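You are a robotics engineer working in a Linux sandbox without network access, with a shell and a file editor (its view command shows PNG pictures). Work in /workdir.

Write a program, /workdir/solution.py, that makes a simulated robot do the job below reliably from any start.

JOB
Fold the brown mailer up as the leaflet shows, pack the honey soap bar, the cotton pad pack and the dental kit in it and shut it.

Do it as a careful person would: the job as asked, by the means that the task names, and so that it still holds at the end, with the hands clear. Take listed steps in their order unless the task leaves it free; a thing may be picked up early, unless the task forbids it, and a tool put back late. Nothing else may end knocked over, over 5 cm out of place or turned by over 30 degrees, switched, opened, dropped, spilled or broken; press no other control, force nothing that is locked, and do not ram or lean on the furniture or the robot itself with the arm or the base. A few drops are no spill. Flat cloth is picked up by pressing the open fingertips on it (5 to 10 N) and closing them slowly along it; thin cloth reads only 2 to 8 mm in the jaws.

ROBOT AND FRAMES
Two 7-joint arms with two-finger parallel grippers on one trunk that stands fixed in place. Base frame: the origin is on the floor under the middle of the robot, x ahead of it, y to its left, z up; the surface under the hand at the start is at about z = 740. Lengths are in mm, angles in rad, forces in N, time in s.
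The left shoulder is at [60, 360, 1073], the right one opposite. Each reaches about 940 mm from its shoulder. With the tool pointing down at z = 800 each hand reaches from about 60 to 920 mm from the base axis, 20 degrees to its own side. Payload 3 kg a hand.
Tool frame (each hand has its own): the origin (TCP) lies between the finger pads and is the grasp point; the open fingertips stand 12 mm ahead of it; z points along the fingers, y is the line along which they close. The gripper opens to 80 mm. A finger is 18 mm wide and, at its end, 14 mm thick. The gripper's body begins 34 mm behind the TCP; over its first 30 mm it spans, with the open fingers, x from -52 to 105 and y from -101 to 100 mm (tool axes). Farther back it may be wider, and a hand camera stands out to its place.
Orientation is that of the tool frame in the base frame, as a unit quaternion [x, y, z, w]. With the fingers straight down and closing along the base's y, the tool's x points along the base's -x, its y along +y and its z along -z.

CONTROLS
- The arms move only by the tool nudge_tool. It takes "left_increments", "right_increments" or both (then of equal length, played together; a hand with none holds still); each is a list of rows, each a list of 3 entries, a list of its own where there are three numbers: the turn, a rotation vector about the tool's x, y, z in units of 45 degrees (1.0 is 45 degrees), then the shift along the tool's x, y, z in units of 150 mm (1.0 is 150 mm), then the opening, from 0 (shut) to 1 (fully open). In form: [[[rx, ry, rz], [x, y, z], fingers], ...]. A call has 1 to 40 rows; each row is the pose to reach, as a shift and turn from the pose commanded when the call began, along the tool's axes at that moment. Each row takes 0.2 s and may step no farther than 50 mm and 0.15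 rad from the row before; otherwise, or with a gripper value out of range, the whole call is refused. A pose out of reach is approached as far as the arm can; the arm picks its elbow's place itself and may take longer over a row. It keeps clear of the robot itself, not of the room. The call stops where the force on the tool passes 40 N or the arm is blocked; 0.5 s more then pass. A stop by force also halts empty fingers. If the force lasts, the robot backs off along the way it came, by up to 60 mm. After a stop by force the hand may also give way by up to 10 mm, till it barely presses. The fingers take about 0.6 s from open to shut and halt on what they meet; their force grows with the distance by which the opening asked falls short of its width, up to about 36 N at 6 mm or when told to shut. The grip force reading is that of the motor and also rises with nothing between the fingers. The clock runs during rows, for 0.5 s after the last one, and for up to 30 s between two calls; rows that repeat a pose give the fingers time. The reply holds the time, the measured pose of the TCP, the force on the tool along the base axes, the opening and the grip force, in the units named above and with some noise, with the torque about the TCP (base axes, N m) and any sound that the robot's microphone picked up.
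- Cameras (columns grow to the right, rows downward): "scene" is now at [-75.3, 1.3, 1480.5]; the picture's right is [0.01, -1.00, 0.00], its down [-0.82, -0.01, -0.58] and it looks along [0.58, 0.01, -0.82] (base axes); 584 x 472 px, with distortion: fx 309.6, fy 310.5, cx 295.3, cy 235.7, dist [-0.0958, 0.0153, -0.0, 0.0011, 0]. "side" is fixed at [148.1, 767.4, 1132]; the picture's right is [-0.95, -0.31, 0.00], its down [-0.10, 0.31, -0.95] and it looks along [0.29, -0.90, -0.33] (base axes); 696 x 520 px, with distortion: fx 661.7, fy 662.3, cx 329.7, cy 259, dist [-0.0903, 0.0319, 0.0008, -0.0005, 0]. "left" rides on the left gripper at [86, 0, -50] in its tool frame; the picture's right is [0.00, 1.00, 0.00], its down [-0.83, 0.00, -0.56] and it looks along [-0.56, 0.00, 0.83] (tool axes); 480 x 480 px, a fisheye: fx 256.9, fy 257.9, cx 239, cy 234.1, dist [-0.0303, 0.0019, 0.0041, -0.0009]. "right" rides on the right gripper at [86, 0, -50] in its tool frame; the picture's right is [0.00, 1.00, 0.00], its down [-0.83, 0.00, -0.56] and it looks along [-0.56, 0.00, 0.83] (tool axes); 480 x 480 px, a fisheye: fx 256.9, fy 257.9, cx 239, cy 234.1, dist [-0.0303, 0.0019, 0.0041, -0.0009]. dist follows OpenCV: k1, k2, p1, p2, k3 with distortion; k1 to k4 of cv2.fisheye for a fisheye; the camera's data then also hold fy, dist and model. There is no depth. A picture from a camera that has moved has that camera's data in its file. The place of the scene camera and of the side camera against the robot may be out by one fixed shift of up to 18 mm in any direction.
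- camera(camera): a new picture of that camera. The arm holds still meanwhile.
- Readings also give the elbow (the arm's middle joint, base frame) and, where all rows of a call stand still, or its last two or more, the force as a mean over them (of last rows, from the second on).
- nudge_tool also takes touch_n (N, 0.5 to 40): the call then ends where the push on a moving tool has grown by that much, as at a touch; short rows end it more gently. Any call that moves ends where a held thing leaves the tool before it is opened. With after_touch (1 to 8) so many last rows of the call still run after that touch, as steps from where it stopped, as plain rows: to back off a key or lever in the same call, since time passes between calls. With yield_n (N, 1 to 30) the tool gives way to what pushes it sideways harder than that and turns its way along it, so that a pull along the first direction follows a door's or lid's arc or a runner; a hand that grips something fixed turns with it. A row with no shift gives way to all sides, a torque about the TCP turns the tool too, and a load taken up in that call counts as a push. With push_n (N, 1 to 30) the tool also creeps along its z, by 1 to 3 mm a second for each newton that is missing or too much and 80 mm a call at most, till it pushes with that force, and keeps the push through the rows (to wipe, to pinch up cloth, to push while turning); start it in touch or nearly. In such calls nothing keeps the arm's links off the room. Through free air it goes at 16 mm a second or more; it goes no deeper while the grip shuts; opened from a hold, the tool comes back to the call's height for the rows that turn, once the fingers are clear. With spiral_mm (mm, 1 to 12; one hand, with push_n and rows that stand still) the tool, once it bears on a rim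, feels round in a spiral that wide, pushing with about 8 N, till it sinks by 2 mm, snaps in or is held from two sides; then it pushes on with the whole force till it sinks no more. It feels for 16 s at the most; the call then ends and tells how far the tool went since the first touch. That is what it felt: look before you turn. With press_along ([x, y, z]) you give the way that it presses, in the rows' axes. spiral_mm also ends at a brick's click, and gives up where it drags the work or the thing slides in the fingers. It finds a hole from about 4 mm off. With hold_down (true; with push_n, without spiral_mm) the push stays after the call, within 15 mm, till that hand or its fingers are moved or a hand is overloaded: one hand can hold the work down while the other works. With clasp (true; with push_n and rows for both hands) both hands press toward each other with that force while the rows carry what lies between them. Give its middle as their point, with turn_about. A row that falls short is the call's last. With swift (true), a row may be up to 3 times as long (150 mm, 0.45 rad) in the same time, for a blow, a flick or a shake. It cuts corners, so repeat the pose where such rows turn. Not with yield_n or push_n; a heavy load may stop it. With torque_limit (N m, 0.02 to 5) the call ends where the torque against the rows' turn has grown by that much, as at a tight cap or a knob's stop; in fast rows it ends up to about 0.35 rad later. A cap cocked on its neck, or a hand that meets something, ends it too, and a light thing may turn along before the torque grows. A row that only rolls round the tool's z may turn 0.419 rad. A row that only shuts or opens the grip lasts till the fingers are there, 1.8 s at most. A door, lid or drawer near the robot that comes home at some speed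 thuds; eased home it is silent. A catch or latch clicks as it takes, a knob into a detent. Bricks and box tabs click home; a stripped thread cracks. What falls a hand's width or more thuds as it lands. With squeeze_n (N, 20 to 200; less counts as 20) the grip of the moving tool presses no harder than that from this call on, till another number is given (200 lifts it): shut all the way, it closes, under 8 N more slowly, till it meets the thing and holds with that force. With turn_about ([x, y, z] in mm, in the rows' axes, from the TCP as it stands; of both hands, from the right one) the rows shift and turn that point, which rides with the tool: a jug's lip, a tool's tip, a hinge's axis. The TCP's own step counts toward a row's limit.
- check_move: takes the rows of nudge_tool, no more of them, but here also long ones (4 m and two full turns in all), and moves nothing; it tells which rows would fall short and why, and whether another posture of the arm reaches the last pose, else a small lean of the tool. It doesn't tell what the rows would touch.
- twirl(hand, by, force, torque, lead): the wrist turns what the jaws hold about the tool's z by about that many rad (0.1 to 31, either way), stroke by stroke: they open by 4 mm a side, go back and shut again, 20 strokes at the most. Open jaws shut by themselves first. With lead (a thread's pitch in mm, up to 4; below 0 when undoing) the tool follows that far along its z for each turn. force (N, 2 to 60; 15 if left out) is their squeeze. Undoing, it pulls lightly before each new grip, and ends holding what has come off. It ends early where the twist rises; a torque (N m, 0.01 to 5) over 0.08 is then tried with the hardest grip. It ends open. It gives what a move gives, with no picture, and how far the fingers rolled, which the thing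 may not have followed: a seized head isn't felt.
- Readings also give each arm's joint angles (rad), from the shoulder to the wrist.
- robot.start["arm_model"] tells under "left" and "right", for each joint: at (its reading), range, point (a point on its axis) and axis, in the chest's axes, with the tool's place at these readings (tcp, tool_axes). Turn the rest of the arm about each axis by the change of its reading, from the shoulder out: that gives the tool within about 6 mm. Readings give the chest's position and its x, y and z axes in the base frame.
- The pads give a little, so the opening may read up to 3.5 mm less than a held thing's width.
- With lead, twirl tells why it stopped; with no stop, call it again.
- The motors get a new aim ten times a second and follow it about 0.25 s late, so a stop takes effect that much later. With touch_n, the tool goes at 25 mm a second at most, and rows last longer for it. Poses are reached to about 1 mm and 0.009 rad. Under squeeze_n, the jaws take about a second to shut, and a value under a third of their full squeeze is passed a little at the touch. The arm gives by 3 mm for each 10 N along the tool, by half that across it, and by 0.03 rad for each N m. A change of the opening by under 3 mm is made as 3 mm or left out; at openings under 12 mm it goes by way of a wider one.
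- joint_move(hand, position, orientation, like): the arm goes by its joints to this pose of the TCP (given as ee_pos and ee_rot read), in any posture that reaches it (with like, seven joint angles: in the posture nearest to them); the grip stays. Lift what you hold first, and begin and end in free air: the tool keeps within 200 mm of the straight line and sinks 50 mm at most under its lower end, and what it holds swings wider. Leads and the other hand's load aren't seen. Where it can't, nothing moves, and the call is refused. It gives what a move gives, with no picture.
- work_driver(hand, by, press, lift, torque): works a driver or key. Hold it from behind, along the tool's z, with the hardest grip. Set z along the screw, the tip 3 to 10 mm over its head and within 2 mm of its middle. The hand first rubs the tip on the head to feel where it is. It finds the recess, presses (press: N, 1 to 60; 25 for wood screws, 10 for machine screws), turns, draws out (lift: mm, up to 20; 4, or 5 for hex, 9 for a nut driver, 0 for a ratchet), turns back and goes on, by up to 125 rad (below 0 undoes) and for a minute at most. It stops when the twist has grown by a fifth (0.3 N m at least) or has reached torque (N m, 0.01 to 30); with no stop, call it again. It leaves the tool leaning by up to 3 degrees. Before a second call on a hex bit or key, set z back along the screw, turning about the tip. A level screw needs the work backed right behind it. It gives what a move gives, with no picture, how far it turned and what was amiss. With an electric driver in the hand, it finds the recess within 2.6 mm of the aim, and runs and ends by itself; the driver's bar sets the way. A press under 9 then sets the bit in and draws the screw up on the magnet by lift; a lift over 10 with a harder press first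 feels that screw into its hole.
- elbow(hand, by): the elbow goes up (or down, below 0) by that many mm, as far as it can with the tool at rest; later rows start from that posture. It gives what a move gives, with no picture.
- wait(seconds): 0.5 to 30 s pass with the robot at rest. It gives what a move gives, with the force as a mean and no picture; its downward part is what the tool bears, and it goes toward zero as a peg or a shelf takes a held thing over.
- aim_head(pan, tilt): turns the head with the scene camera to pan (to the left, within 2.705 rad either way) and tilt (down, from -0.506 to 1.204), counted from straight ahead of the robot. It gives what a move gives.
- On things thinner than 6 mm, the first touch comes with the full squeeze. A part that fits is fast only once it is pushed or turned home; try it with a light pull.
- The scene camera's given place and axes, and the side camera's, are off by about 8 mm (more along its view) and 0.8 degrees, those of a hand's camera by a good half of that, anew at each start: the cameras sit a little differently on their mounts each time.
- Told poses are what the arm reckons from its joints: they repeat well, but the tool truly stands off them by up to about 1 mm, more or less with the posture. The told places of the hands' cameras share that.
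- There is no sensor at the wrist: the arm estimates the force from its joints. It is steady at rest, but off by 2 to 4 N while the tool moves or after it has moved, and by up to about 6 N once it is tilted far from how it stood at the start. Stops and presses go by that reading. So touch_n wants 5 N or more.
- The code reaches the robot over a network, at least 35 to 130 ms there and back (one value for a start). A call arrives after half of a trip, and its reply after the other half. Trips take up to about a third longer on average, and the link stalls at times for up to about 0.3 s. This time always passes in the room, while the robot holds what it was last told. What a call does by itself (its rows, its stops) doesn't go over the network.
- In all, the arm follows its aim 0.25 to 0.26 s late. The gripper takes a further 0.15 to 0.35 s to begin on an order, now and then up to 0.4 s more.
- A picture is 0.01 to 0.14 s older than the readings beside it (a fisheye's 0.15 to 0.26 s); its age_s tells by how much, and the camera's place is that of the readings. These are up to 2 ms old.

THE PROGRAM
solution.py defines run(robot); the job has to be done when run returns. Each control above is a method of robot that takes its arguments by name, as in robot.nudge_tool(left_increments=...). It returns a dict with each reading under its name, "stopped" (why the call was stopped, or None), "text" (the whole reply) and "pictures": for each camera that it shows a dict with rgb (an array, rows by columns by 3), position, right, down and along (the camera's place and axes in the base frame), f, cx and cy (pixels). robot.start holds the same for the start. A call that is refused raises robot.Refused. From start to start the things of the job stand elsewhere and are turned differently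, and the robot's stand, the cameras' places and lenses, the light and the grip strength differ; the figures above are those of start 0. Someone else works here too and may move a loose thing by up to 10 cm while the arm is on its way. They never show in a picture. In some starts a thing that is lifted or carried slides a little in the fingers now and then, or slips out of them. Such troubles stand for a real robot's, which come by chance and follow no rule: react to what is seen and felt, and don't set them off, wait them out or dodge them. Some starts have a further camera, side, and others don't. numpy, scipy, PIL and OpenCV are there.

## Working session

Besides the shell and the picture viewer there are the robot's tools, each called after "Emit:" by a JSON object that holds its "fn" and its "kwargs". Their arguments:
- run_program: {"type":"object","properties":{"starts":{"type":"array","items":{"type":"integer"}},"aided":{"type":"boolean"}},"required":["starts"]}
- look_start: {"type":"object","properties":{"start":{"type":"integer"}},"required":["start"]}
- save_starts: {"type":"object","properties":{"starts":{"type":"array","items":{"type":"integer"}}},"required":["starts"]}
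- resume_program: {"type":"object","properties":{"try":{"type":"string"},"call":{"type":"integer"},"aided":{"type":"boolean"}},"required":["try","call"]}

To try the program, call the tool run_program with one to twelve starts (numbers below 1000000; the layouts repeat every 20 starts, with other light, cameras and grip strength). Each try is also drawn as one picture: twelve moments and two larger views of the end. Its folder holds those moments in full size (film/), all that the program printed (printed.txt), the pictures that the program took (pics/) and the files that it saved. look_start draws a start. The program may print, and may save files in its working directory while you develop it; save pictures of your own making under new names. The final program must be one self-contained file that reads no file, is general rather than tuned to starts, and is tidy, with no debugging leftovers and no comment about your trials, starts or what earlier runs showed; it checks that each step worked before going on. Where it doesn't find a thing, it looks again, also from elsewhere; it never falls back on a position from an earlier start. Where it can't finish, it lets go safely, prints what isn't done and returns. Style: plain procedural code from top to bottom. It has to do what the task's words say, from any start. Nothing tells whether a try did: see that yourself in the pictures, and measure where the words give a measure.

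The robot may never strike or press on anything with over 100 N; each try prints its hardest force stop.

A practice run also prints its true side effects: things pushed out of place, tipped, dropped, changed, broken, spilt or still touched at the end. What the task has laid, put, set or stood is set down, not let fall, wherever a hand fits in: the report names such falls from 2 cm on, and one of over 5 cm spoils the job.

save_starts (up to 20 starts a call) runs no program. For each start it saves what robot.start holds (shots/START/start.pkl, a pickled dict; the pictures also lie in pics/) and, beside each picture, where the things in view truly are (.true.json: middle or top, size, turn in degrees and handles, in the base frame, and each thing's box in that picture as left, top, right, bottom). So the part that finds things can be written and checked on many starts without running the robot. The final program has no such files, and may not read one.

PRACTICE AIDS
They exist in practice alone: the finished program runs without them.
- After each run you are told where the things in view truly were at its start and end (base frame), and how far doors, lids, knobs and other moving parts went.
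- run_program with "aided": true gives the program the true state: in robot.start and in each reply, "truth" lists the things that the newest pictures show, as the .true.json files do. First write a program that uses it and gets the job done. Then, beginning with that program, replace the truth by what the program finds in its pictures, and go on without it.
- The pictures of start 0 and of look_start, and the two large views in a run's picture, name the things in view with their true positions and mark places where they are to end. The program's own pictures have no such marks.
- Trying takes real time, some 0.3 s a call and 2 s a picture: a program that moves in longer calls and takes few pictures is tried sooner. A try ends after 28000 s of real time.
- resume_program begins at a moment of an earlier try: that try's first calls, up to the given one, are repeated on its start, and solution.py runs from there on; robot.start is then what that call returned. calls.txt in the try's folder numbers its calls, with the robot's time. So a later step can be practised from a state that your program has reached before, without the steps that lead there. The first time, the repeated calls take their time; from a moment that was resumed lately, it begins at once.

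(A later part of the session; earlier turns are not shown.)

Emit:
{"fn": "run_program", "kwargs": {"starts": [160,161,162,163,164,165,166,167,168,169,170,171]}}

```text
start 160: the program ran to its end; ended at 871 s after 325 calls; force stops 0; side effects: none; picture: runs/085_start160/film.png
truly, at the start (base frame, mm): brown mailer middle [403.0, -194.0, 741.0], turned -76.0 degrees; honey soap bar middle [544.0, 147.0, 753.0], turned 45.0 degrees; brown mailer inside top [407.0, -193.0, 743.0], turned -76.0 degrees; cotton pad pack middle [496.0, 215.0, 752.0], turned 38.0 degrees; dental kit middle [453.0, 276.0, 752.0], turned 32.0 degrees; brown mailer right lid wing middle [604.0, -258.0, 741.0], turned to 0.0 degrees (shut 90.0, open 0.0); welcome goods tray middle [500.0, 209.0, 744.0], turned 35.0 degrees; brown mailer right back ear middle [519.0, -289.0, 741.0], turned to 0.0 degrees (shut 90.0, open 0.0); brown mailer lid middle [576.0, -150.0, 741.0], turned to -0.0 degrees (shut 90.0, open 0.0); brown mailer back wall middle [491.0, -172.0, 741.0], turned to -0.0 degrees (shut 90.0, open 0.0); mailer leaflet middle [835.0, -217.0, 873.0], turned -96.0 degrees; brown mailer right outer wall middle [436.0, -321.0, 741.0], turned to -0.0 degrees (shut 90.0, open 0.0); brown mailer tuck flap middle [658.0, -129.0, 741.0], turned to -0.0 degrees (shut 90.0, open 0.0); brown mailer right wall top middle [444.0, -356.0, 741.0], turned to 0.0 degrees (shut 90.0, open 0.0); brown mailer right inner wall middle [453.0, -390.0, 741.0], turned to 0.0 degrees (shut 90.0, open 0.0); brown mailer left inner wall middle [353.0, 1.0, 741.0], turned to 0.0 degrees (shut 90.0, open 0.0)
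truly, at the end (base frame, mm): brown mailer middle [426.0, -117.0, 741.0], turned -85.0 degrees; honey soap bar middle [450.0, -74.0, 752.0], turned 96.0 degrees; brown mailer inside top [430.0, -116.0, 743.0], turned -85.0 degrees; cotton pad pack middle [461.0, -155.0, 751.0], turned 95.0 degrees; dental kit middle [417.0, -114.0, 751.0], turned 96.0 degrees; brown mailer left wall top middle [418.0, -22.0, 807.0], turned to 82.6 degrees (shut 90.0, open 0.0); brown mailer right wall top middle [434.0, -212.0, 807.0], turned to 89.6 degrees (shut 90.0, open 0.0); brown mailer left outer wall middle [418.0, -19.0, 774.0], turned to 89.6 degrees (shut 90.0, open 0.0); brown mailer right front ear middle [402.0, -214.0, 773.0], turned to 89.5 degrees (shut 90.0, open 0.0); brown mailer right outer wall middle [435.0, -215.0, 774.0], turned to 89.6 degrees (shut 90.0, open 0.0); brown mailer left lid wing middle [420.0, -32.0, 780.0], turned to 93.9 degrees (shut 90.0, open 0.0); brown mailer left inner wall middle [418.0, -26.0, 775.0], turned to 96.7 degrees (shut 90.0, open 0.0); brown mailer right lid wing middle [435.0, -202.0, 780.0], turned to 91.9 degrees (shut 90.0, open 0.0); brown mailer left front ear middle [386.0, -25.0, 773.0], turned to 89.5 degrees (shut 90.0, open 0.0); brown mailer right inner wall middle [434.0, -208.0, 775.0], turned to 89.8 degrees (shut 90.0, open 0.0); brown mailer left back ear middle [449.0, -19.0, 772.0], turned to 89.5 degrees (shut 90.0, open 0.0)
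truly, parts that move: brown mailer right lid wing turns from 90 (shut) to 0 (open) degrees: 0 at the start, -0.4 to 155.6 on the way, 91.9 at the end; brown mailer right back ear turns from 90 (shut) to 0 (open) degrees: 0 at the start, 0 to 160.5 on the way, 89.5 at the end; brown mailer lid turns from 90 (shut) to 0 (open) degrees: -0 at the start, -73.3 to 91.2 on the way, 91.2 at the end; brown mailer back wall turns from 90 (shut) to 0 (open) degrees: -0 at the start, -0 to 137.8 on the way, 91.1 at the end; brown mailer right outer wall turns from 90 (shut) to 0 (open) degrees: -0 at the start, -0.1 to 90.2 on the way, 89.6 at the end; brown mailer tuck flap turns from 90 (shut) to 0 (open) degrees: -0 at the start, -1 to 122.7 on the way, 88.4 at the end; brown mailer right wall top turns from 90 (shut) to 0 (open) degrees: 0 at the start, 0 to 98.3 on the way, 89.6 at the end; brown mailer right inner wall turns from 90 (shut) to 0 (open) degrees: 0 at the start, 0 to 105.4 on the way, 89.8 at the end
The mailer is folded, packed and shut.

start 161: the program ran to its end; ended at 1035 s after 395 calls; force stops 0; side effects: none; picture: runs/085_start161/film.png
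truly, at the start (base frame, mm): brown mailer middle [409.0, -166.0, 741.0], turned -62.0 degrees; honey soap bar middle [533.0, 259.0, 753.0], turned 152.0 degrees; brown mailer inside top [412.0, -164.0, 743.0], turned -62.0 degrees; cotton pad pack middle [482.0, 193.0, 752.0], turned 145.0 degrees; dental kit middle [436.0, 135.0, 752.0], turned 139.0 degrees; welcome goods tray middle [487.0, 200.0, 744.0], turned 142.0 degrees; brown mailer right back ear middle [543.0, -231.0, 741.0], turned to 0.0 degrees (shut 90.0, open 0.0); brown mailer right lid wing middle [618.0, -181.0, 741.0], turned to 0.0 degrees (shut 90.0, open 0.0); brown mailer right wall top middle [486.0, -313.0, 741.0], turned to 0.0 degrees (shut 90.0, open 0.0); brown mailer right inner wall middle [502.0, -345.0, 741.0], turned to 0.0 degrees (shut 90.0, open 0.0); brown mailer right outer wall middle [469.0, -282.0, 741.0], turned to -0.0 degrees (shut 90.0, open 0.0); brown mailer left lid wing middle [515.0, 16.0, 741.0], turned to 0.0 degrees (shut 90.0, open 0.0); mailer leaflet middle [851.0, -134.0, 873.0], turned -70.0 degrees; brown mailer back wall middle [488.0, -124.0, 741.0], turned to -0.0 degrees (shut 90.0, open 0.0); brown mailer left back ear middle [431.0, -18.0, 741.0], turned to 0.0 degrees (shut 90.0, open 0.0); brown mailer lid middle [567.0, -83.0, 741.0], turned to -0.0 degrees (shut 90.0, open 0.0)
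truly, at the end (base frame, mm): brown mailer middle [429.0, -117.0, 741.0], turned -87.0 degrees; honey soap bar middle [459.0, -80.0, 752.0], turned -86.0 degrees; brown mailer inside top [432.0, -117.0, 743.0], turned -87.0 degrees; cotton pad pack middle [461.0, -160.0, 751.0], turned -88.0 degrees; dental kit middle [421.0, -115.0, 751.0], turned -87.0 degrees; brown mailer left wall top middle [423.0, -22.0, 807.0], turned to 87.7 degrees (shut 90.0, open 0.0); brown mailer right wall top middle [434.0, -212.0, 807.0], turned to 89.4 degrees (shut 90.0, open 0.0); brown mailer left outer wall middle [423.0, -18.0, 774.0], turned to 89.6 degrees (shut 90.0, open 0.0); brown mailer left lid wing middle [425.0, -31.0, 780.0], turned to 92.6 degrees (shut 90.0, open 0.0); brown mailer right front ear middle [401.0, -214.0, 773.0], turned to 89.5 degrees (shut 90.0, open 0.0); brown mailer right outer wall middle [434.0, -215.0, 774.0], turned to 89.6 degrees (shut 90.0, open 0.0); brown mailer left front ear middle [391.0, -24.0, 773.0], turned to 89.5 degrees (shut 90.0, open 0.0); brown mailer left inner wall middle [423.0, -26.0, 775.0], turned to 91.6 degrees (shut 90.0, open 0.0); brown mailer right lid wing middle [434.0, -203.0, 780.0], turned to 91.4 degrees (shut 90.0, open 0.0); brown mailer right inner wall middle [434.0, -208.0, 775.0], turned to 89.9 degrees (shut 90.0, open 0.0); brown mailer left back ear middle [455.0, -20.0, 772.0], turned to 89.5 degrees (shut 90.0, open 0.0)
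truly, parts that move: brown mailer right back ear turns from 90 (shut) to 0 (open) degrees: 0 at the start, 0 to 160.1 on the way, 89.5 at the end; brown mailer right lid wing turns from 90 (shut) to 0 (open) degrees: 0 at the start, -0.7 to 154.2 on the way, 91.4 at the end; brown mailer right wall top turns from 90 (shut) to 0 (open) degrees: 0 at the start, 0 to 97.8 on the way, 89.4 at the end; brown mailer right inner wall turns from 90 (shut) to 0 (open) degrees: 0 at the start, 0 to 110.5 on the way, 89.9 at the end; brown mailer right outer wall turns from 90 (shut) to 0 (open) degrees: -0 at the start, -0 to 90.3 on the way, 89.6 at the end; brown mailer left lid wing turns from 90 (shut) to 0 (open) degrees: 0 at the start, -1.5 to 156.3 on the way, 92.6 at the end; brown mailer back wall turns from 90 (shut) to 0 (open) degrees: -0 at the start, -0 to 137.5 on the way, 91.1 at the end; brown mailer left back ear turns from 90 (shut) to 0 (open) degrees: 0 at the start, -0.2 to 157.4 on the way, 89.5 at the end
Broken off (pack the dental kit): stopped in row 4 (left hand): the held thing left the tool; the commanded pose is now the measured one.
The mailer is folded, packed and shut.

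start 162: the program ran to its end; ended at 891 s after 338 calls; force stops 0; side effects: none; picture: runs/085_start162/film.png
truly, at the start (base frame, mm): brown mailer middle [403.0, -296.0, 741.0], turned -85.0 degrees; honey soap bar middle [514.0, 89.0, 753.0], turned 104.0 degrees; brown mailer inside top [407.0, -296.0, 743.0], turned -85.0 degrees; cotton pad pack middle [431.0, 82.0, 752.0], turned 98.0 degrees; dental kit middle [357.0, 77.0, 752.0], turned 92.0 degrees; brown mailer back wall middle [492.0, -288.0, 741.0], turned to -0.0 degrees (shut 90.0, open 0.0); welcome goods tray middle [439.0, 83.0, 744.0], turned 94.0 degrees; brown mailer left back ear middle [480.0, -168.0, 741.0], turned to 0.0 degrees (shut 90.0, open 0.0); brown mailer lid middle [580.0, -280.0, 741.0], turned to -0.0 degrees (shut 90.0, open 0.0); brown mailer right back ear middle [502.0, -408.0, 741.0], turned to 0.0 degrees (shut 90.0, open 0.0); brown mailer left outer wall middle [390.0, -166.0, 741.0], turned to -0.0 degrees (shut 90.0, open 0.0); brown mailer front wall middle [313.0, -305.0, 741.0], turned to 0.0 degrees (shut 90.0, open 0.0); brown mailer right outer wall middle [415.0, -427.0, 741.0], turned to -0.0 degrees (shut 90.0, open 0.0); brown mailer left lid wing middle [570.0, -169.0, 741.0], turned to 0.0 degrees (shut 90.0, open 0.0); brown mailer right lid wing middle [591.0, -390.0, 741.0], turned to 0.0 degrees (shut 90.0, open 0.0); brown mailer left wall top middle [387.0, -130.0, 741.0], turned to 0.0 degrees (shut 90.0, open 0.0)
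truly, at the end (base frame, mm): brown mailer middle [431.0, -129.0, 741.0], turned -85.0 degrees; honey soap bar middle [461.0, -93.0, 752.0], turned 94.0 degrees; brown mailer inside top [435.0, -129.0, 743.0], turned -85.0 degrees; cotton pad pack middle [466.0, -168.0, 751.0], turned 94.0 degrees; dental kit middle [425.0, -126.0, 751.0], turned 95.0 degrees; brown mailer left wall top middle [423.0, -34.0, 807.0], turned to 85.3 degrees (shut 90.0, open 0.0); brown mailer right wall top middle [438.0, -224.0, 807.0], turned to 90.1 degrees (shut 90.0, open 0.0); welcome goods tray middle [439.0, 83.0, 744.0], turned 94.0 degrees; brown mailer left outer wall middle [423.0, -31.0, 774.0], turned to 89.6 degrees (shut 90.0, open 0.0); brown mailer right front ear middle [406.0, -227.0, 773.0], turned to 89.5 degrees (shut 90.0, open 0.0); brown mailer left lid wing middle [425.0, -44.0, 780.0], turned to 93.9 degrees (shut 90.0, open 0.0); brown mailer right outer wall middle [439.0, -228.0, 774.0], turned to 89.6 degrees (shut 90.0, open 0.0); brown mailer left inner wall middle [423.0, -38.0, 775.0], turned to 94.0 degrees (shut 90.0, open 0.0); brown mailer right lid wing middle [439.0, -215.0, 780.0], turned to 92.0 degrees (shut 90.0, open 0.0); brown mailer left front ear middle [391.0, -37.0, 773.0], turned to 89.5 degrees (shut 90.0, open 0.0); brown mailer right inner wall middle [438.0, -220.0, 775.0], turned to 89.3 degrees (shut 90.0, open 0.0)
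truly, parts that move: brown mailer back wall turns from 90 (shut) to 0 (open) degrees: -0 at the start, -0 to 137.4 on the way, 91.1 at the end; brown mailer left back ear turns from 90 (shut) to 0 (open) degrees: 0 at the start, -0.3 to 158.6 on the way, 89.5 at the end; brown mailer lid turns from 90 (shut) to 0 (open) degrees: -0 at the start, -72.6 to 91.3 on the way, 91.3 at the end; brown mailer right back ear turns from 90 (shut) to 0 (open) degrees: 0 at the start, 0 to 159.9 on the way, 89.5 at the end; brown mailer left outer wall turns from 90 (shut) to 0 (open) degrees: -0 at the start, -2.2 to 90.2 on the way, 89.6 at the end; brown mailer front wall turns from 90 (shut) to 0 (open) degrees: 0 at the start, -35.9 to 119 on the way, 89.3 at the end; brown mailer right outer wall turns from 90 (shut) to 0 (open) degrees: -0 at the start, -0 to 90.3 on the way, 89.6 at the end; brown mailer left lid wing turns from 90 (shut) to 0 (open) degrees: 0 at the start, -1.4 to 158.3 on the way, 93.9 at the end
The mailer is folded, packed and shut.

start 163: the program ran to its end; ended at 911 s after 336 calls; force stops 0; side effects: none; picture: runs/085_start163/film.png
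truly, at the start (base frame, mm): brown mailer middle [557.0, -254.0, 741.0], turned -83.0 degrees; honey soap bar middle [725.0, 81.0, 753.0], turned 105.0 degrees; brown mailer inside top [561.0, -253.0, 743.0], turned -83.0 degrees; cotton pad pack middle [642.0, 73.0, 752.0], turned 99.0 degrees; dental kit middle [568.0, 66.0, 752.0], turned 93.0 degrees; brown mailer front wall middle [468.0, -265.0, 741.0], turned to 0.0 degrees (shut 90.0, open 0.0); brown mailer left front ear middle [454.0, -145.0, 741.0], turned to -0.0 degrees (shut 90.0, open 0.0); brown mailer right front ear middle [484.0, -384.0, 741.0], turned to -0.0 degrees (shut 90.0, open 0.0); brown mailer left outer wall middle [541.0, -124.0, 741.0], turned to -0.0 degrees (shut 90.0, open 0.0); brown mailer back wall middle [647.0, -243.0, 741.0], turned to -0.0 degrees (shut 90.0, open 0.0); brown mailer right outer wall middle [573.0, -384.0, 741.0], turned to -0.0 degrees (shut 90.0, open 0.0); brown mailer left wall top middle [537.0, -88.0, 741.0], turned to 0.0 degrees (shut 90.0, open 0.0); brown mailer right wall top middle [578.0, -419.0, 741.0], turned to 0.0 degrees (shut 90.0, open 0.0); brown mailer left back ear middle [630.0, -123.0, 741.0], turned to 0.0 degrees (shut 90.0, open 0.0); brown mailer right back ear middle [660.0, -362.0, 741.0], turned to 0.0 degrees (shut 90.0, open 0.0); brown mailer left inner wall middle [532.0, -53.0, 741.0], turned to 0.0 degrees (shut 90.0, open 0.0)
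truly, at the end (base frame, mm): brown mailer middle [470.0, -140.0, 741.0], turned -81.0 degrees; honey soap bar middle [497.0, -97.0, 752.0], turned 99.0 degrees; brown mailer inside top [474.0, -139.0, 743.0], turned -81.0 degrees; cotton pad pack middle [507.0, -176.0, 751.0], turned 98.0 degrees; dental kit middle [464.0, -139.0, 751.0], turned 98.0 degrees; brown mailer left wall top middle [456.0, -46.0, 807.0], turned to 87.3 degrees (shut 90.0, open 0.0); brown mailer right wall top middle [485.0, -234.0, 807.0], turned to 87.9 degrees (shut 90.0, open 0.0); brown mailer left outer wall middle [455.0, -42.0, 774.0], turned to 89.6 degrees (shut 90.0, open 0.0); brown mailer right front ear middle [453.0, -239.0, 773.0], turned to 89.5 degrees (shut 90.0, open 0.0); brown mailer left lid wing middle [458.0, -54.0, 780.0], turned to 92.2 degrees (shut 90.0, open 0.0); brown mailer left inner wall middle [456.0, -49.0, 775.0], turned to 92.1 degrees (shut 90.0, open 0.0); brown mailer right outer wall middle [486.0, -237.0, 774.0], turned to 89.6 degrees (shut 90.0, open 0.0); brown mailer left back ear middle [487.0, -41.0, 772.0], turned to 89.5 degrees (shut 90.0, open 0.0); brown mailer right lid wing middle [485.0, -224.0, 780.0], turned to 93.3 degrees (shut 90.0, open 0.0); brown mailer left front ear middle [424.0, -51.0, 773.0], turned to 89.5 degrees (shut 90.0, open 0.0); brown mailer right inner wall middle [485.0, -230.0, 775.0], turned to 91.4 degrees (shut 90.0, open 0.0)
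truly, parts that move: brown mailer front wall turns from 90 (shut) to 0 (open) degrees: 0 at the start, -37.5 to 118.9 on the way, 89.3 at the end; brown mailer left front ear turns from 90 (shut) to 0 (open) degrees: -0 at the start, -0 to 158.5 on the way, 89.5 at the end; brown mailer right front ear turns from 90 (shut) to 0 (open) degrees: -0 at the start, -0 to 159.1 on the way, 89.5 at the end; brown mailer left outer wall turns from 90 (shut) to 0 (open) degrees: -0 at the start, -2.9 to 90.2 on the way, 89.6 at the end; brown mailer back wall turns from 90 (shut) to 0 (open) degrees: -0 at the start, -0 to 138.1 on the way, 91 at the end; brown mailer right outer wall turns from 90 (shut) to 0 (open) degrees: -0 at the start, -0 to 90 on the way, 89.6 at the end; brown mailer left wall top turns from 90 (shut) to 0 (open) degrees: 0 at the start, -0.1 to 98 on the way, 87.3 at the end; brown mailer right wall top turns from 90 (shut) to 0 (open) degrees: 0 at the start, 0 to 97.7 on the way, 87.9 at the end
The mailer is folded, packed and shut.

start 164: the program ran to its end; ended at 911 s after 338 calls; force stops 0; side effects: none; picture: runs/085_start164/film.png
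truly, at the start (base frame, mm): brown mailer middle [509.0, -272.0, 741.0], turned -71.0 degrees; honey soap bar middle [676.0, 138.0, 753.0], turned 124.0 degrees; brown mailer inside top [513.0, -270.0, 743.0], turned -71.0 degrees; cotton pad pack middle [599.0, 104.0, 752.0], turned 117.0 degrees; dental kit middle [532.0, 75.0, 752.0], turned 111.0 degrees; welcome goods tray middle [607.0, 108.0, 744.0], turned 114.0 degrees; brown mailer front wall middle [424.0, -301.0, 741.0], turned to 0.0 degrees (shut 90.0, open 0.0); brown mailer right front ear middle [465.0, -415.0, 741.0], turned to -0.0 degrees (shut 90.0, open 0.0); brown mailer left inner wall middle [442.0, -81.0, 741.0], turned to 0.0 degrees (shut 90.0, open 0.0); brown mailer left front ear middle [385.0, -187.0, 741.0], turned to -0.0 degrees (shut 90.0, open 0.0); brown mailer right outer wall middle [552.0, -395.0, 741.0], turned to -0.0 degrees (shut 90.0, open 0.0); brown mailer left outer wall middle [466.0, -148.0, 741.0], turned to -0.0 degrees (shut 90.0, open 0.0); brown mailer back wall middle [594.0, -242.0, 741.0], turned to -0.0 degrees (shut 90.0, open 0.0); brown mailer right wall top middle [564.0, -429.0, 741.0], turned to 0.0 degrees (shut 90.0, open 0.0); brown mailer left wall top middle [454.0, -114.0, 741.0], turned to 0.0 degrees (shut 90.0, open 0.0); brown mailer left back ear middle [553.0, -129.0, 741.0], turned to 0.0 degrees (shut 90.0, open 0.0)
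truly, at the end (base frame, mm): brown mailer middle [432.0, -133.0, 741.0], turned -84.0 degrees; honey soap bar middle [460.0, -93.0, 752.0], turned 96.0 degrees; brown mailer inside top [436.0, -133.0, 743.0], turned -84.0 degrees; cotton pad pack middle [466.0, -174.0, 751.0], turned 95.0 degrees; dental kit middle [423.0, -131.0, 751.0], turned 94.0 degrees; brown mailer left wall top middle [422.0, -39.0, 807.0], turned to 88.9 degrees (shut 90.0, open 0.0); brown mailer right wall top middle [442.0, -228.0, 807.0], turned to 89.6 degrees (shut 90.0, open 0.0); brown mailer right front ear middle [410.0, -231.0, 773.0], turned to 89.5 degrees (shut 90.0, open 0.0); brown mailer left outer wall middle [422.0, -35.0, 774.0], turned to 89.6 degrees (shut 90.0, open 0.0); brown mailer left lid wing middle [424.0, -48.0, 780.0], turned to 92.2 degrees (shut 90.0, open 0.0); brown mailer right outer wall middle [442.0, -231.0, 774.0], turned to 89.6 degrees (shut 90.0, open 0.0); brown mailer right lid wing middle [442.0, -219.0, 780.0], turned to 91.5 degrees (shut 90.0, open 0.0); brown mailer left inner wall middle [423.0, -42.0, 775.0], turned to 90.5 degrees (shut 90.0, open 0.0); brown mailer left front ear middle [390.0, -42.0, 773.0], turned to 89.5 degrees (shut 90.0, open 0.0); brown mailer right inner wall middle [441.0, -224.0, 775.0], turned to 89.8 degrees (shut 90.0, open 0.0); brown mailer left back ear middle [453.0, -36.0, 772.0], turned to 89.5 degrees (shut 90.0, open 0.0)
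truly, parts that move: brown mailer front wall turns from 90 (shut) to 0 (open) degrees: 0 at the start, -36.8 to 119.6 on the way, 89.4 at the end; brown mailer right front ear turns from 90 (shut) to 0 (open) degrees: -0 at the start, -0 to 159.8 on the way, 89.5 at the end; brown mailer left inner wall turns from 90 (shut) to 0 (open) degrees: 0 at the start, 0 to 105.5 on the way, 90.5 at the end; brown mailer left front ear turns from 90 (shut) to 0 (open) degrees: -0 at the start, -0 to 158.2 on the way, 89.5 at the end; brown mailer right outer wall turns from 90 (shut) to 0 (open) degrees: -0 at the start, -0.1 to 90.4 on the way, 89.6 at the end; brown mailer left outer wall turns from 90 (shut) to 0 (open) degrees: -0 at the start, -2.8 to 90.3 on the way, 89.6 at the end; brown mailer back wall turns from 90 (shut) to 0 (open) degrees: -0 at the start, -0 to 137.9 on the way, 91 at the end; brown mailer right wall top turns from 90 (shut) to 0 (open) degrees: 0 at the start, 0 to 98 on the way, 89.6 at the end
The mailer is folded, packed and shut.

start 165: the program ran to its end; ended at 913 s after 346 calls; force stops 0; side effects: none; picture: runs/085_start165/film.png
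truly, at the start (base frame, mm): brown mailer middle [519.0, -173.0, 741.0], turned -116.0 degrees; honey soap bar middle [422.0, 258.0, 753.0], turned -107.0 degrees; brown mailer inside top [522.0, -175.0, 743.0], turned -116.0 degrees; cotton pad pack middle [496.0, 221.0, 752.0], turned -113.0 degrees; dental kit middle [562.0, 187.0, 752.0], turned -119.0 degrees; welcome goods tray middle [489.0, 224.0, 744.0], turned -117.0 degrees; brown mailer back wall middle [600.0, -213.0, 741.0], turned to -0.0 degrees (shut 90.0, open 0.0); brown mailer right back ear middle [545.0, -320.0, 741.0], turned to 0.0 degrees (shut 90.0, open 0.0); brown mailer right outer wall middle [461.0, -290.0, 741.0], turned to -0.0 degrees (shut 90.0, open 0.0); brown mailer right wall top middle [445.0, -322.0, 741.0], turned to 0.0 degrees (shut 90.0, open 0.0); brown mailer front wall middle [439.0, -133.0, 741.0], turned to 0.0 degrees (shut 90.0, open 0.0); brown mailer lid middle [679.0, -252.0, 741.0], turned to -0.0 degrees (shut 90.0, open 0.0); brown mailer right lid wing middle [629.0, -352.0, 741.0], turned to 0.0 degrees (shut 90.0, open 0.0); brown mailer right front ear middle [386.0, -241.0, 741.0], turned to -0.0 degrees (shut 90.0, open 0.0); brown mailer left back ear middle [652.0, -104.0, 741.0], turned to 0.0 degrees (shut 90.0, open 0.0); brown mailer right inner wall middle [429.0, -354.0, 741.0], turned to 0.0 degrees (shut 90.0, open 0.0)
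truly, at the end (base frame, mm): brown mailer middle [428.0, -122.0, 741.0], turned -84.0 degrees; honey soap bar middle [457.0, -83.0, 752.0], turned -84.0 degrees; brown mailer inside top [432.0, -122.0, 743.0], turned -84.0 degrees; cotton pad pack middle [464.0, -160.0, 751.0], turned -85.0 degrees; dental kit middle [420.0, -118.0, 751.0], turned -84.0 degrees; brown mailer left wall top middle [418.0, -28.0, 807.0], turned to 89.3 degrees (shut 90.0, open 0.0); brown mailer right wall top middle [437.0, -217.0, 807.0], turned to 88.6 degrees (shut 90.0, open 0.0); brown mailer left outer wall middle [418.0, -24.0, 774.0], turned to 89.6 degrees (shut 90.0, open 0.0); brown mailer left lid wing middle [420.0, -37.0, 780.0], turned to 92.5 degrees (shut 90.0, open 0.0); brown mailer right front ear middle [405.0, -220.0, 773.0], turned to 89.5 degrees (shut 90.0, open 0.0); brown mailer left inner wall middle [419.0, -32.0, 775.0], turned to 90.1 degrees (shut 90.0, open 0.0); brown mailer left front ear middle [386.0, -31.0, 773.0], turned to 89.5 degrees (shut 90.0, open 0.0); brown mailer right outer wall middle [437.0, -221.0, 774.0], turned to 89.6 degrees (shut 90.0, open 0.0); brown mailer right lid wing middle [437.0, -208.0, 780.0], turned to 92.3 degrees (shut 90.0, open 0.0); brown mailer left back ear middle [449.0, -25.0, 772.0], turned to 89.5 degrees (shut 90.0, open 0.0); brown mailer right inner wall middle [437.0, -213.0, 775.0], turned to 90.8 degrees (shut 90.0, open 0.0)
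truly, parts that move: brown mailer back wall turns from 90 (shut) to 0 (open) degrees: -0 at the start, -0 to 137.8 on the way, 91.1 at the end; brown mailer right back ear turns from 90 (shut) to 0 (open) degrees: 0 at the start, 0 to 160.4 on the way, 89.5 at the end; brown mailer right outer wall turns from 90 (shut) to 0 (open) degrees: -0 at the start, -0.1 to 90.4 on the way, 89.6 at the end; brown mailer right wall top turns from 90 (shut) to 0 (open) degrees: 0 at the start, 0 to 98 on the way, 88.6 at the end; brown mailer front wall turns from 90 (shut) to 0 (open) degrees: 0 at the start, -36.5 to 118.3 on the way, 89.3 at the end; brown mailer lid turns from 90 (shut) to 0 (open) degrees: -0 at the start, -73.3 to 91.3 on the way, 91.3 at the end; brown mailer right lid wing turns from 90 (shut) to 0 (open) degrees: 0 at the start, -0.7 to 155.5 on the way, 92.3 at the end; brown mailer right front ear turns from 90 (shut) to 0 (open) degrees: -0 at the start, -0 to 158.1 on the way, 89.5 at the end
Broken off (pack the honey soap bar): the honey soap bar is not where it was.
The mailer is folded, packed and shut.

start 166: the program ran to its end; ended at 882 s after 327 calls; force stops 0; side effects: none; picture: runs/085_start166/film.png
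truly, at the start (base frame, mm): brown mailer middle [553.0, -140.0, 741.0], turned -65.0 degrees; honey soap bar middle [607.0, 151.0, 753.0], turned 36.0 degrees; brown mailer inside top [556.0, -138.0, 743.0], turned -65.0 degrees; cotton pad pack middle [570.0, 225.0, 752.0], turned 29.0 degrees; dental kit middle [538.0, 292.0, 752.0], turned 24.0 degrees; brown mailer front wall middle [471.0, -178.0, 741.0], turned to 0.0 degrees (shut 90.0, open 0.0); brown mailer back wall middle [634.0, -101.0, 741.0], turned to -0.0 degrees (shut 90.0, open 0.0); brown mailer right outer wall middle [608.0, -258.0, 741.0], turned to -0.0 degrees (shut 90.0, open 0.0); brown mailer right front ear middle [524.0, -286.0, 741.0], turned to -0.0 degrees (shut 90.0, open 0.0); brown mailer right back ear middle [684.0, -211.0, 741.0], turned to 0.0 degrees (shut 90.0, open 0.0); brown mailer left outer wall middle [497.0, -21.0, 741.0], turned to -0.0 degrees (shut 90.0, open 0.0); brown mailer right wall top middle [624.0, -291.0, 741.0], turned to 0.0 degrees (shut 90.0, open 0.0); brown mailer left front ear middle [421.0, -68.0, 741.0], turned to -0.0 degrees (shut 90.0, open 0.0); brown mailer left back ear middle [582.0, 7.0, 741.0], turned to 0.0 degrees (shut 90.0, open 0.0); brown mailer left wall top middle [482.0, 11.0, 741.0], turned to 0.0 degrees (shut 90.0, open 0.0); brown mailer lid middle [714.0, -64.0, 741.0], turned to -0.0 degrees (shut 90.0, open 0.0)
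truly, at the end (base frame, mm): brown mailer middle [430.0, -119.0, 741.0], turned -87.0 degrees; honey soap bar middle [458.0, -80.0, 752.0], turned 93.0 degrees; brown mailer inside top [434.0, -119.0, 743.0], turned -87.0 degrees; cotton pad pack middle [463.0, -158.0, 751.0], turned 93.0 degrees; dental kit middle [423.0, -118.0, 751.0], turned 93.0 degrees; brown mailer left wall top middle [425.0, -24.0, 807.0], turned to 88.0 degrees (shut 90.0, open 0.0); brown mailer right wall top middle [434.0, -214.0, 807.0], turned to 88.1 degrees (shut 90.0, open 0.0); brown mailer left outer wall middle [425.0, -21.0, 774.0], turned to 89.6 degrees (shut 90.0, open 0.0); brown mailer right front ear middle [402.0, -215.0, 773.0], turned to 89.5 degrees (shut 90.0, open 0.0); brown mailer right outer wall middle [434.0, -217.0, 774.0], turned to 89.6 degrees (shut 90.0, open 0.0); brown mailer left lid wing middle [427.0, -33.0, 780.0], turned to 93.4 degrees (shut 90.0, open 0.0); brown mailer left front ear middle [393.0, -25.0, 773.0], turned to 89.5 degrees (shut 90.0, open 0.0); brown mailer right lid wing middle [435.0, -205.0, 780.0], turned to 91.8 degrees (shut 90.0, open 0.0); brown mailer left inner wall middle [425.0, -28.0, 775.0], turned to 91.4 degrees (shut 90.0, open 0.0); brown mailer right inner wall middle [434.0, -210.0, 775.0], turned to 91.2 degrees (shut 90.0, open 0.0); brown mailer left back ear middle [456.0, -22.0, 772.0], turned to 89.5 degrees (shut 90.0, open 0.0)
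truly, parts that move: brown mailer front wall turns from 90 (shut) to 0 (open) degrees: 0 at the start, -38.5 to 119.6 on the way, 89.3 at the end; brown mailer back wall turns from 90 (shut) to 0 (open) degrees: -0 at the start, -0 to 138.2 on the way, 91.1 at the end; brown mailer right outer wall turns from 90 (shut) to 0 (open) degrees: -0 at the start, -0 to 90.1 on the way, 89.6 at the end; brown mailer right front ear turns from 90 (shut) to 0 (open) degrees: -0 at the start, -0 to 157.3 on the way, 89.5 at the end; brown mailer right back ear turns from 90 (shut) to 0 (open) degrees: 0 at the start, 0 to 161.2 on the way, 89.5 at the end; brown mailer left outer wall turns from 90 (shut) to 0 (open) degrees: -0 at the start, -2.7 to 90.3 on the way, 89.6 at the end; brown mailer right wall top turns from 90 (shut) to 0 (open) degrees: 0 at the start, 0 to 98.1 on the way, 88.1 at the end; brown mailer left front ear turns from 90 (shut) to 0 (open) degrees: -0 at the start, -0 to 160.9 on the way, 89.5 at the end
The mailer is folded, packed and shut.

start 167: the program ran to its end; ended at 956 s after 374 calls; force stops 0; side effects: none; picture: runs/085_start167/film.png
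truly, at the start (base frame, mm): brown mailer middle [587.0, -199.0, 741.0], turned 142.0 degrees; honey soap bar middle [506.0, 230.0, 753.0], turned 171.0 degrees; brown mailer inside top [584.0, -202.0, 743.0], turned 142.0 degrees; cotton pad pack middle [479.0, 151.0, 752.0], turned 164.0 degrees; dental kit middle [455.0, 81.0, 752.0], turned 158.0 degrees; welcome goods tray middle [482.0, 159.0, 744.0], turned 161.0 degrees; brown mailer left back ear middle [627.0, -343.0, 741.0], turned to 0.0 degrees (shut 90.0, open 0.0); brown mailer back wall middle [531.0, -270.0, 741.0], turned to -0.0 degrees (shut 90.0, open 0.0); brown mailer left lid wing middle [564.0, -408.0, 741.0], turned to 0.0 degrees (shut 90.0, open 0.0); brown mailer lid middle [477.0, -340.0, 741.0], turned to -0.0 degrees (shut 90.0, open 0.0); brown mailer left outer wall middle [690.0, -280.0, 741.0], turned to -0.0 degrees (shut 90.0, open 0.0); brown mailer right front ear middle [547.0, -55.0, 741.0], turned to -0.0 degrees (shut 90.0, open 0.0); brown mailer tuck flap middle [425.0, -407.0, 741.0], turned to -0.0 degrees (shut 90.0, open 0.0); brown mailer left wall top middle [718.0, -302.0, 741.0], turned to 0.0 degrees (shut 90.0, open 0.0); brown mailer right lid wing middle [389.0, -272.0, 741.0], turned to 0.0 degrees (shut 90.0, open 0.0); brown mailer left inner wall middle [746.0, -324.0, 741.0], turned to 0.0 degrees (shut 90.0, open 0.0)
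truly, at the end (base frame, mm): brown mailer middle [425.0, -119.0, 741.0], turned -85.0 degrees; honey soap bar middle [452.0, -82.0, 752.0], turned -85.0 degrees; brown mailer inside top [429.0, -119.0, 743.0], turned -85.0 degrees; cotton pad pack middle [459.0, -156.0, 751.0], turned -86.0 degrees; dental kit middle [417.0, -113.0, 751.0], turned -84.0 degrees; brown mailer left wall top middle [417.0, -24.0, 807.0], turned to 81.9 degrees (shut 90.0, open 0.0); brown mailer right wall top middle [433.0, -214.0, 807.0], turned to 89.7 degrees (shut 90.0, open 0.0); brown mailer left outer wall middle [417.0, -21.0, 774.0], turned to 89.6 degrees (shut 90.0, open 0.0); brown mailer right front ear middle [401.0, -217.0, 773.0], turned to 89.5 degrees (shut 90.0, open 0.0); brown mailer right outer wall middle [434.0, -218.0, 774.0], turned to 89.6 degrees (shut 90.0, open 0.0); brown mailer left lid wing middle [419.0, -33.0, 780.0], turned to 91.5 degrees (shut 90.0, open 0.0); brown mailer left inner wall middle [418.0, -28.0, 775.0], turned to 97.4 degrees (shut 90.0, open 0.0); brown mailer right lid wing middle [434.0, -205.0, 780.0], turned to 92.8 degrees (shut 90.0, open 0.0); brown mailer left front ear middle [385.0, -27.0, 773.0], turned to 89.5 degrees (shut 90.0, open 0.0); brown mailer right inner wall middle [433.0, -210.0, 775.0], turned to 89.7 degrees (shut 90.0, open 0.0); brown mailer left back ear middle [449.0, -22.0, 772.0], turned to 89.5 degrees (shut 90.0, open 0.0)
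truly, parts that move: brown mailer left back ear turns from 90 (shut) to 0 (open) degrees: 0 at the start, -1.9 to 157.2 on the way, 89.5 at the end; brown mailer back wall turns from 90 (shut) to 0 (open) degrees: -0 at the start, -0 to 139.4 on the way, 91 at the end; brown mailer left lid wing turns from 90 (shut) to 0 (open) degrees: 0 at the start, -0.7 to 154.4 on the way, 91.5 at the end; brown mailer lid turns from 90 (shut) to 0 (open) degrees: -0 at the start, -72.5 to 91.3 on the way, 91.3 at the end; brown mailer left outer wall turns from 90 (shut) to 0 (open) degrees: -0 at the start, -3.2 to 90.3 on the way, 89.6 at the end; brown mailer right front ear turns from 90 (shut) to 0 (open) degrees: -0 at the start, -0 to 160.4 on the way, 89.5 at the end; brown mailer tuck flap turns from 90 (shut) to 0 (open) degrees: -0 at the start, -0.6 to 121.2 on the way, 88.3 at the end; brown mailer left wall top turns from 90 (shut) to 0 (open) degrees: 0 at the start, 0 to 98.2 on the way, 81.9 at the end
Broken off (pack the honey soap bar): stopped in row 5 (left hand): the held thing left the tool; the commanded pose is now the measured one.
The mailer is folded, packed and shut.

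start 168: the program ran to its end; ended at 878 s after 333 calls; force stops 0; side effects: none; picture: runs/085_start168/film.png
truly, at the start (base frame, mm): brown mailer middle [452.0, -193.0, 741.0], turned -95.0 degrees; honey soap bar middle [455.0, 148.0, 753.0], turned -77.0 degrees; brown mailer inside top [456.0, -193.0, 743.0], turned -95.0 degrees; cotton pad pack middle [538.0, 152.0, 752.0], turned -83.0 degrees; dental kit middle [612.0, 157.0, 752.0], turned -89.0 degrees; welcome goods tray middle [530.0, 152.0, 744.0], turned -87.0 degrees; brown mailer right outer wall middle [440.0, -323.0, 741.0], turned to -0.0 degrees (shut 90.0, open 0.0); brown mailer back wall middle [542.0, -201.0, 741.0], turned to -0.0 degrees (shut 90.0, open 0.0); brown mailer right back ear middle [529.0, -321.0, 741.0], turned to 0.0 degrees (shut 90.0, open 0.0); brown mailer right wall top middle [437.0, -359.0, 741.0], turned to 0.0 degrees (shut 90.0, open 0.0); brown mailer front wall middle [363.0, -185.0, 741.0], turned to 0.0 degrees (shut 90.0, open 0.0); brown mailer right front ear middle [353.0, -305.0, 741.0], turned to -0.0 degrees (shut 90.0, open 0.0); brown mailer right inner wall middle [434.0, -394.0, 741.0], turned to 0.0 degrees (shut 90.0, open 0.0); brown mailer lid middle [630.0, -209.0, 741.0], turned to -0.0 degrees (shut 90.0, open 0.0); brown mailer right lid wing middle [620.0, -319.0, 741.0], turned to 0.0 degrees (shut 90.0, open 0.0); brown mailer left back ear middle [551.0, -81.0, 741.0], turned to 0.0 degrees (shut 90.0, open 0.0)
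truly, at the end (base frame, mm): brown mailer middle [434.0, -122.0, 741.0], turned -85.0 degrees; honey soap bar middle [464.0, -82.0, 752.0], turned -85.0 degrees; brown mailer inside top [438.0, -121.0, 743.0], turned -85.0 degrees; cotton pad pack middle [470.0, -166.0, 751.0], turned -85.0 degrees; dental kit middle [428.0, -119.0, 751.0], turned -85.0 degrees; brown mailer left wall top middle [426.0, -27.0, 807.0], turned to 89.0 degrees (shut 90.0, open 0.0); brown mailer right wall top middle [442.0, -216.0, 807.0], turned to 85.9 degrees (shut 90.0, open 0.0); brown mailer left lid wing middle [427.0, -35.0, 782.0], turned to 91.4 degrees (shut 90.0, open 0.0); brown mailer left outer wall middle [425.0, -23.0, 774.0], turned to 89.6 degrees (shut 90.0, open 0.0); brown mailer right front ear middle [410.0, -219.0, 773.0], turned to 89.5 degrees (shut 90.0, open 0.0); brown mailer right outer wall middle [442.0, -220.0, 774.0], turned to 89.6 degrees (shut 90.0, open 0.0); brown mailer right lid wing middle [442.0, -207.0, 782.0], turned to 93.5 degrees (shut 90.0, open 0.0); brown mailer left inner wall middle [426.0, -31.0, 775.0], turned to 90.4 degrees (shut 90.0, open 0.0); brown mailer left front ear middle [394.0, -30.0, 773.0], turned to 89.5 degrees (shut 90.0, open 0.0); brown mailer right inner wall middle [442.0, -213.0, 775.0], turned to 93.4 degrees (shut 90.0, open 0.0); brown mailer left back ear middle [457.0, -24.0, 772.0], turned to 89.5 degrees (shut 90.0, open 0.0)
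truly, parts that move: brown mailer right outer wall turns from 90 (shut) to 0 (open) degrees: -0 at the start, -0.1 to 90 on the way, 89.6 at the end; brown mailer back wall turns from 90 (shut) to 0 (open) degrees: -0 at the start, -0 to 137.9 on the way, 90.9 at the end; brown mailer right back ear turns from 90 (shut) to 0 (open) degrees: 0 at the start, 0 to 160.1 on the way, 89.5 at the end; brown mailer right wall top turns from 90 (shut) to 0 (open) degrees: 0 at the start, 0 to 98.1 on the way, 85.9 at the end; brown mailer front wall turns from 90 (shut) to 0 (open) degrees: 0 at the start, -37.8 to 117.8 on the way, 89.4 at the end; brown mailer right front ear turns from 90 (shut) to 0 (open) degrees: -0 at the start, -0 to 158.9 on the way, 89.5 at the end; brown mailer right inner wall turns from 90 (shut) to 0 (open) degrees: 0 at the start, 0 to 103.8 on the way, 93.4 at the end; brown mailer lid turns from 90 (shut) to 0 (open) degrees: -0 at the start, -72.7 to 91.5 on the way, 89.7 at the end
The mailer is folded, packed and shut.

start 169: the program ran to its end; ended at 916 s after 351 calls; force stops 0; side effects: none; picture: runs/085_start169/film.png
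truly, at the start (base frame, mm): brown mailer middle [530.0, -153.0, 741.0], turned -162.0 degrees; honey soap bar middle [510.0, 265.0, 753.0], turned 152.0 degrees; brown mailer inside top [531.0, -157.0, 743.0], turned -162.0 degrees; cotton pad pack middle [459.0, 199.0, 752.0], turned 145.0 degrees; dental kit middle [414.0, 141.0, 752.0], turned 140.0 degrees; brown mailer back wall middle [558.0, -239.0, 741.0], turned to -0.0 degrees (shut 90.0, open 0.0); brown mailer front wall middle [502.0, -68.0, 741.0], turned to 0.0 degrees (shut 90.0, open 0.0); brown mailer left outer wall middle [654.0, -112.0, 741.0], turned to -0.0 degrees (shut 90.0, open 0.0); brown mailer left back ear middle [672.0, -200.0, 741.0], turned to 0.0 degrees (shut 90.0, open 0.0); brown mailer left front ear middle [617.0, -31.0, 741.0], turned to -0.0 degrees (shut 90.0, open 0.0); brown mailer right outer wall middle [405.0, -194.0, 741.0], turned to -0.0 degrees (shut 90.0, open 0.0); brown mailer left wall top middle [688.0, -101.0, 741.0], turned to 0.0 degrees (shut 90.0, open 0.0); brown mailer right back ear middle [443.0, -275.0, 741.0], turned to 0.0 degrees (shut 90.0, open 0.0); brown mailer lid middle [585.0, -323.0, 741.0], turned to -0.0 degrees (shut 90.0, open 0.0); brown mailer right front ear middle [388.0, -106.0, 741.0], turned to -0.0 degrees (shut 90.0, open 0.0); brown mailer right wall top middle [371.0, -205.0, 741.0], turned to 0.0 degrees (shut 90.0, open 0.0)
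truly, at the end (base frame, mm): brown mailer middle [432.0, -115.0, 741.0], turned -87.0 degrees; honey soap bar middle [460.0, -74.0, 752.0], turned -87.0 degrees; brown mailer inside top [436.0, -115.0, 743.0], turned -87.0 degrees; cotton pad pack middle [466.0, -154.0, 751.0], turned -88.0 degrees; dental kit middle [426.0, -116.0, 751.0], turned -87.0 degrees; brown mailer left wall top middle [427.0, -20.0, 807.0], turned to 89.5 degrees (shut 90.0, open 0.0); brown mailer right wall top middle [437.0, -210.0, 807.0], turned to 85.6 degrees (shut 90.0, open 0.0); brown mailer left outer wall middle [427.0, -16.0, 774.0], turned to 89.6 degrees (shut 90.0, open 0.0); brown mailer left lid wing middle [429.0, -29.0, 780.0], turned to 92.4 degrees (shut 90.0, open 0.0); brown mailer right front ear middle [405.0, -211.0, 773.0], turned to 89.5 degrees (shut 90.0, open 0.0); brown mailer right outer wall middle [437.0, -213.0, 774.0], turned to 89.6 degrees (shut 90.0, open 0.0); brown mailer left front ear middle [395.0, -21.0, 773.0], turned to 89.5 degrees (shut 90.0, open 0.0); brown mailer left inner wall middle [428.0, -24.0, 775.0], turned to 89.9 degrees (shut 90.0, open 0.0); brown mailer right lid wing middle [438.0, -201.0, 780.0], turned to 91.8 degrees (shut 90.0, open 0.0); brown mailer right inner wall middle [437.0, -206.0, 775.0], turned to 93.8 degrees (shut 90.0, open 0.0); brown mailer left back ear middle [459.0, -18.0, 772.0], turned to 89.5 degrees (shut 90.0, open 0.0)
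truly, parts that move: brown mailer back wall turns from 90 (shut) to 0 (open) degrees: -0 at the start, -0 to 137.9 on the way, 91 at the end; brown mailer front wall turns from 90 (shut) to 0 (open) degrees: 0 at the start, -37.4 to 119.7 on the way, 89.4 at the end; brown mailer left outer wall turns from 90 (shut) to 0 (open) degrees: -0 at the start, -2.7 to 90 on the way, 89.6 at the end; brown mailer left back ear turns from 90 (shut) to 0 (open) degrees: 0 at the start, -0.4 to 158.4 on the way, 89.5 at the end; brown mailer left front ear turns from 90 (shut) to 0 (open) degrees: -0 at the start, -0 to 161.7 on the way, 89.5 at the end; brown mailer right outer wall turns from 90 (shut) to 0 (open) degrees: -0 at the start, -0 to 90.1 on the way, 89.6 at the end; brown mailer left wall top turns from 90 (shut) to 0 (open) degrees: 0 at the start, 0 to 98 on the way, 89.5 at the end; brown mailer right back ear turns from 90 (shut) to 0 (open) degrees: 0 at the start, 0 to 160 on the way, 89.5 at the end
The mailer is folded, packed and shut.

start 170: the program ran to its end; ended at 893 s after 336 calls; force stops 0; side effects: none; picture: runs/085_start170/film.png
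truly, at the start (base frame, mm): brown mailer middle [471.0, -48.0, 741.0], turned -88.0 degrees; honey soap bar middle [558.0, 297.0, 753.0], turned 99.0 degrees; brown mailer inside top [475.0, -48.0, 743.0], turned -88.0 degrees; cotton pad pack middle [475.0, 299.0, 752.0], turned 92.0 degrees; dental kit middle [401.0, 301.0, 752.0], turned 86.0 degrees; welcome goods tray middle [483.0, 299.0, 744.0], turned 89.0 degrees; brown mailer back wall middle [561.0, -45.0, 741.0], turned to -0.0 degrees (shut 90.0, open 0.0); brown mailer front wall middle [381.0, -50.0, 741.0], turned to 0.0 degrees (shut 90.0, open 0.0); brown mailer right outer wall middle [475.0, -179.0, 741.0], turned to -0.0 degrees (shut 90.0, open 0.0); brown mailer right back ear middle [563.0, -166.0, 741.0], turned to 0.0 degrees (shut 90.0, open 0.0); brown mailer right front ear middle [386.0, -171.0, 741.0], turned to -0.0 degrees (shut 90.0, open 0.0); brown mailer right wall top middle [476.0, -215.0, 741.0], turned to 0.0 degrees (shut 90.0, open 0.0); brown mailer left outer wall middle [468.0, 83.0, 741.0], turned to -0.0 degrees (shut 90.0, open 0.0); brown mailer left inner wall middle [466.0, 154.0, 741.0], turned to 0.0 degrees (shut 90.0, open 0.0); brown mailer left back ear middle [556.0, 75.0, 741.0], turned to 0.0 degrees (shut 90.0, open 0.0); brown mailer right inner wall middle [477.0, -250.0, 741.0], turned to 0.0 degrees (shut 90.0, open 0.0)
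truly, at the end (base frame, mm): brown mailer middle [428.0, -128.0, 741.0], turned -86.0 degrees; honey soap bar middle [455.0, -91.0, 752.0], turned 95.0 degrees; brown mailer inside top [432.0, -128.0, 743.0], turned -86.0 degrees; cotton pad pack middle [464.0, -170.0, 751.0], turned 94.0 degrees; dental kit middle [422.0, -127.0, 751.0], turned 95.0 degrees; brown mailer left wall top middle [421.0, -33.0, 807.0], turned to 87.0 degrees (shut 90.0, open 0.0); brown mailer right wall top middle [435.0, -223.0, 807.0], turned to 88.3 degrees (shut 90.0, open 0.0); brown mailer left outer wall middle [421.0, -30.0, 774.0], turned to 89.6 degrees (shut 90.0, open 0.0); brown mailer right front ear middle [403.0, -226.0, 773.0], turned to 89.5 degrees (shut 90.0, open 0.0); brown mailer left lid wing middle [423.0, -43.0, 780.0], turned to 93.5 degrees (shut 90.0, open 0.0); brown mailer right outer wall middle [435.0, -227.0, 774.0], turned to 89.6 degrees (shut 90.0, open 0.0); brown mailer left inner wall middle [421.0, -37.0, 775.0], turned to 92.4 degrees (shut 90.0, open 0.0); brown mailer left front ear middle [389.0, -36.0, 773.0], turned to 89.5 degrees (shut 90.0, open 0.0); brown mailer right lid wing middle [436.0, -214.0, 780.0], turned to 91.8 degrees (shut 90.0, open 0.0); brown mailer right inner wall middle [435.0, -220.0, 775.0], turned to 91.1 degrees (shut 90.0, open 0.0); brown mailer left back ear middle [452.0, -31.0, 772.0], turned to 89.5 degrees (shut 90.0, open 0.0)
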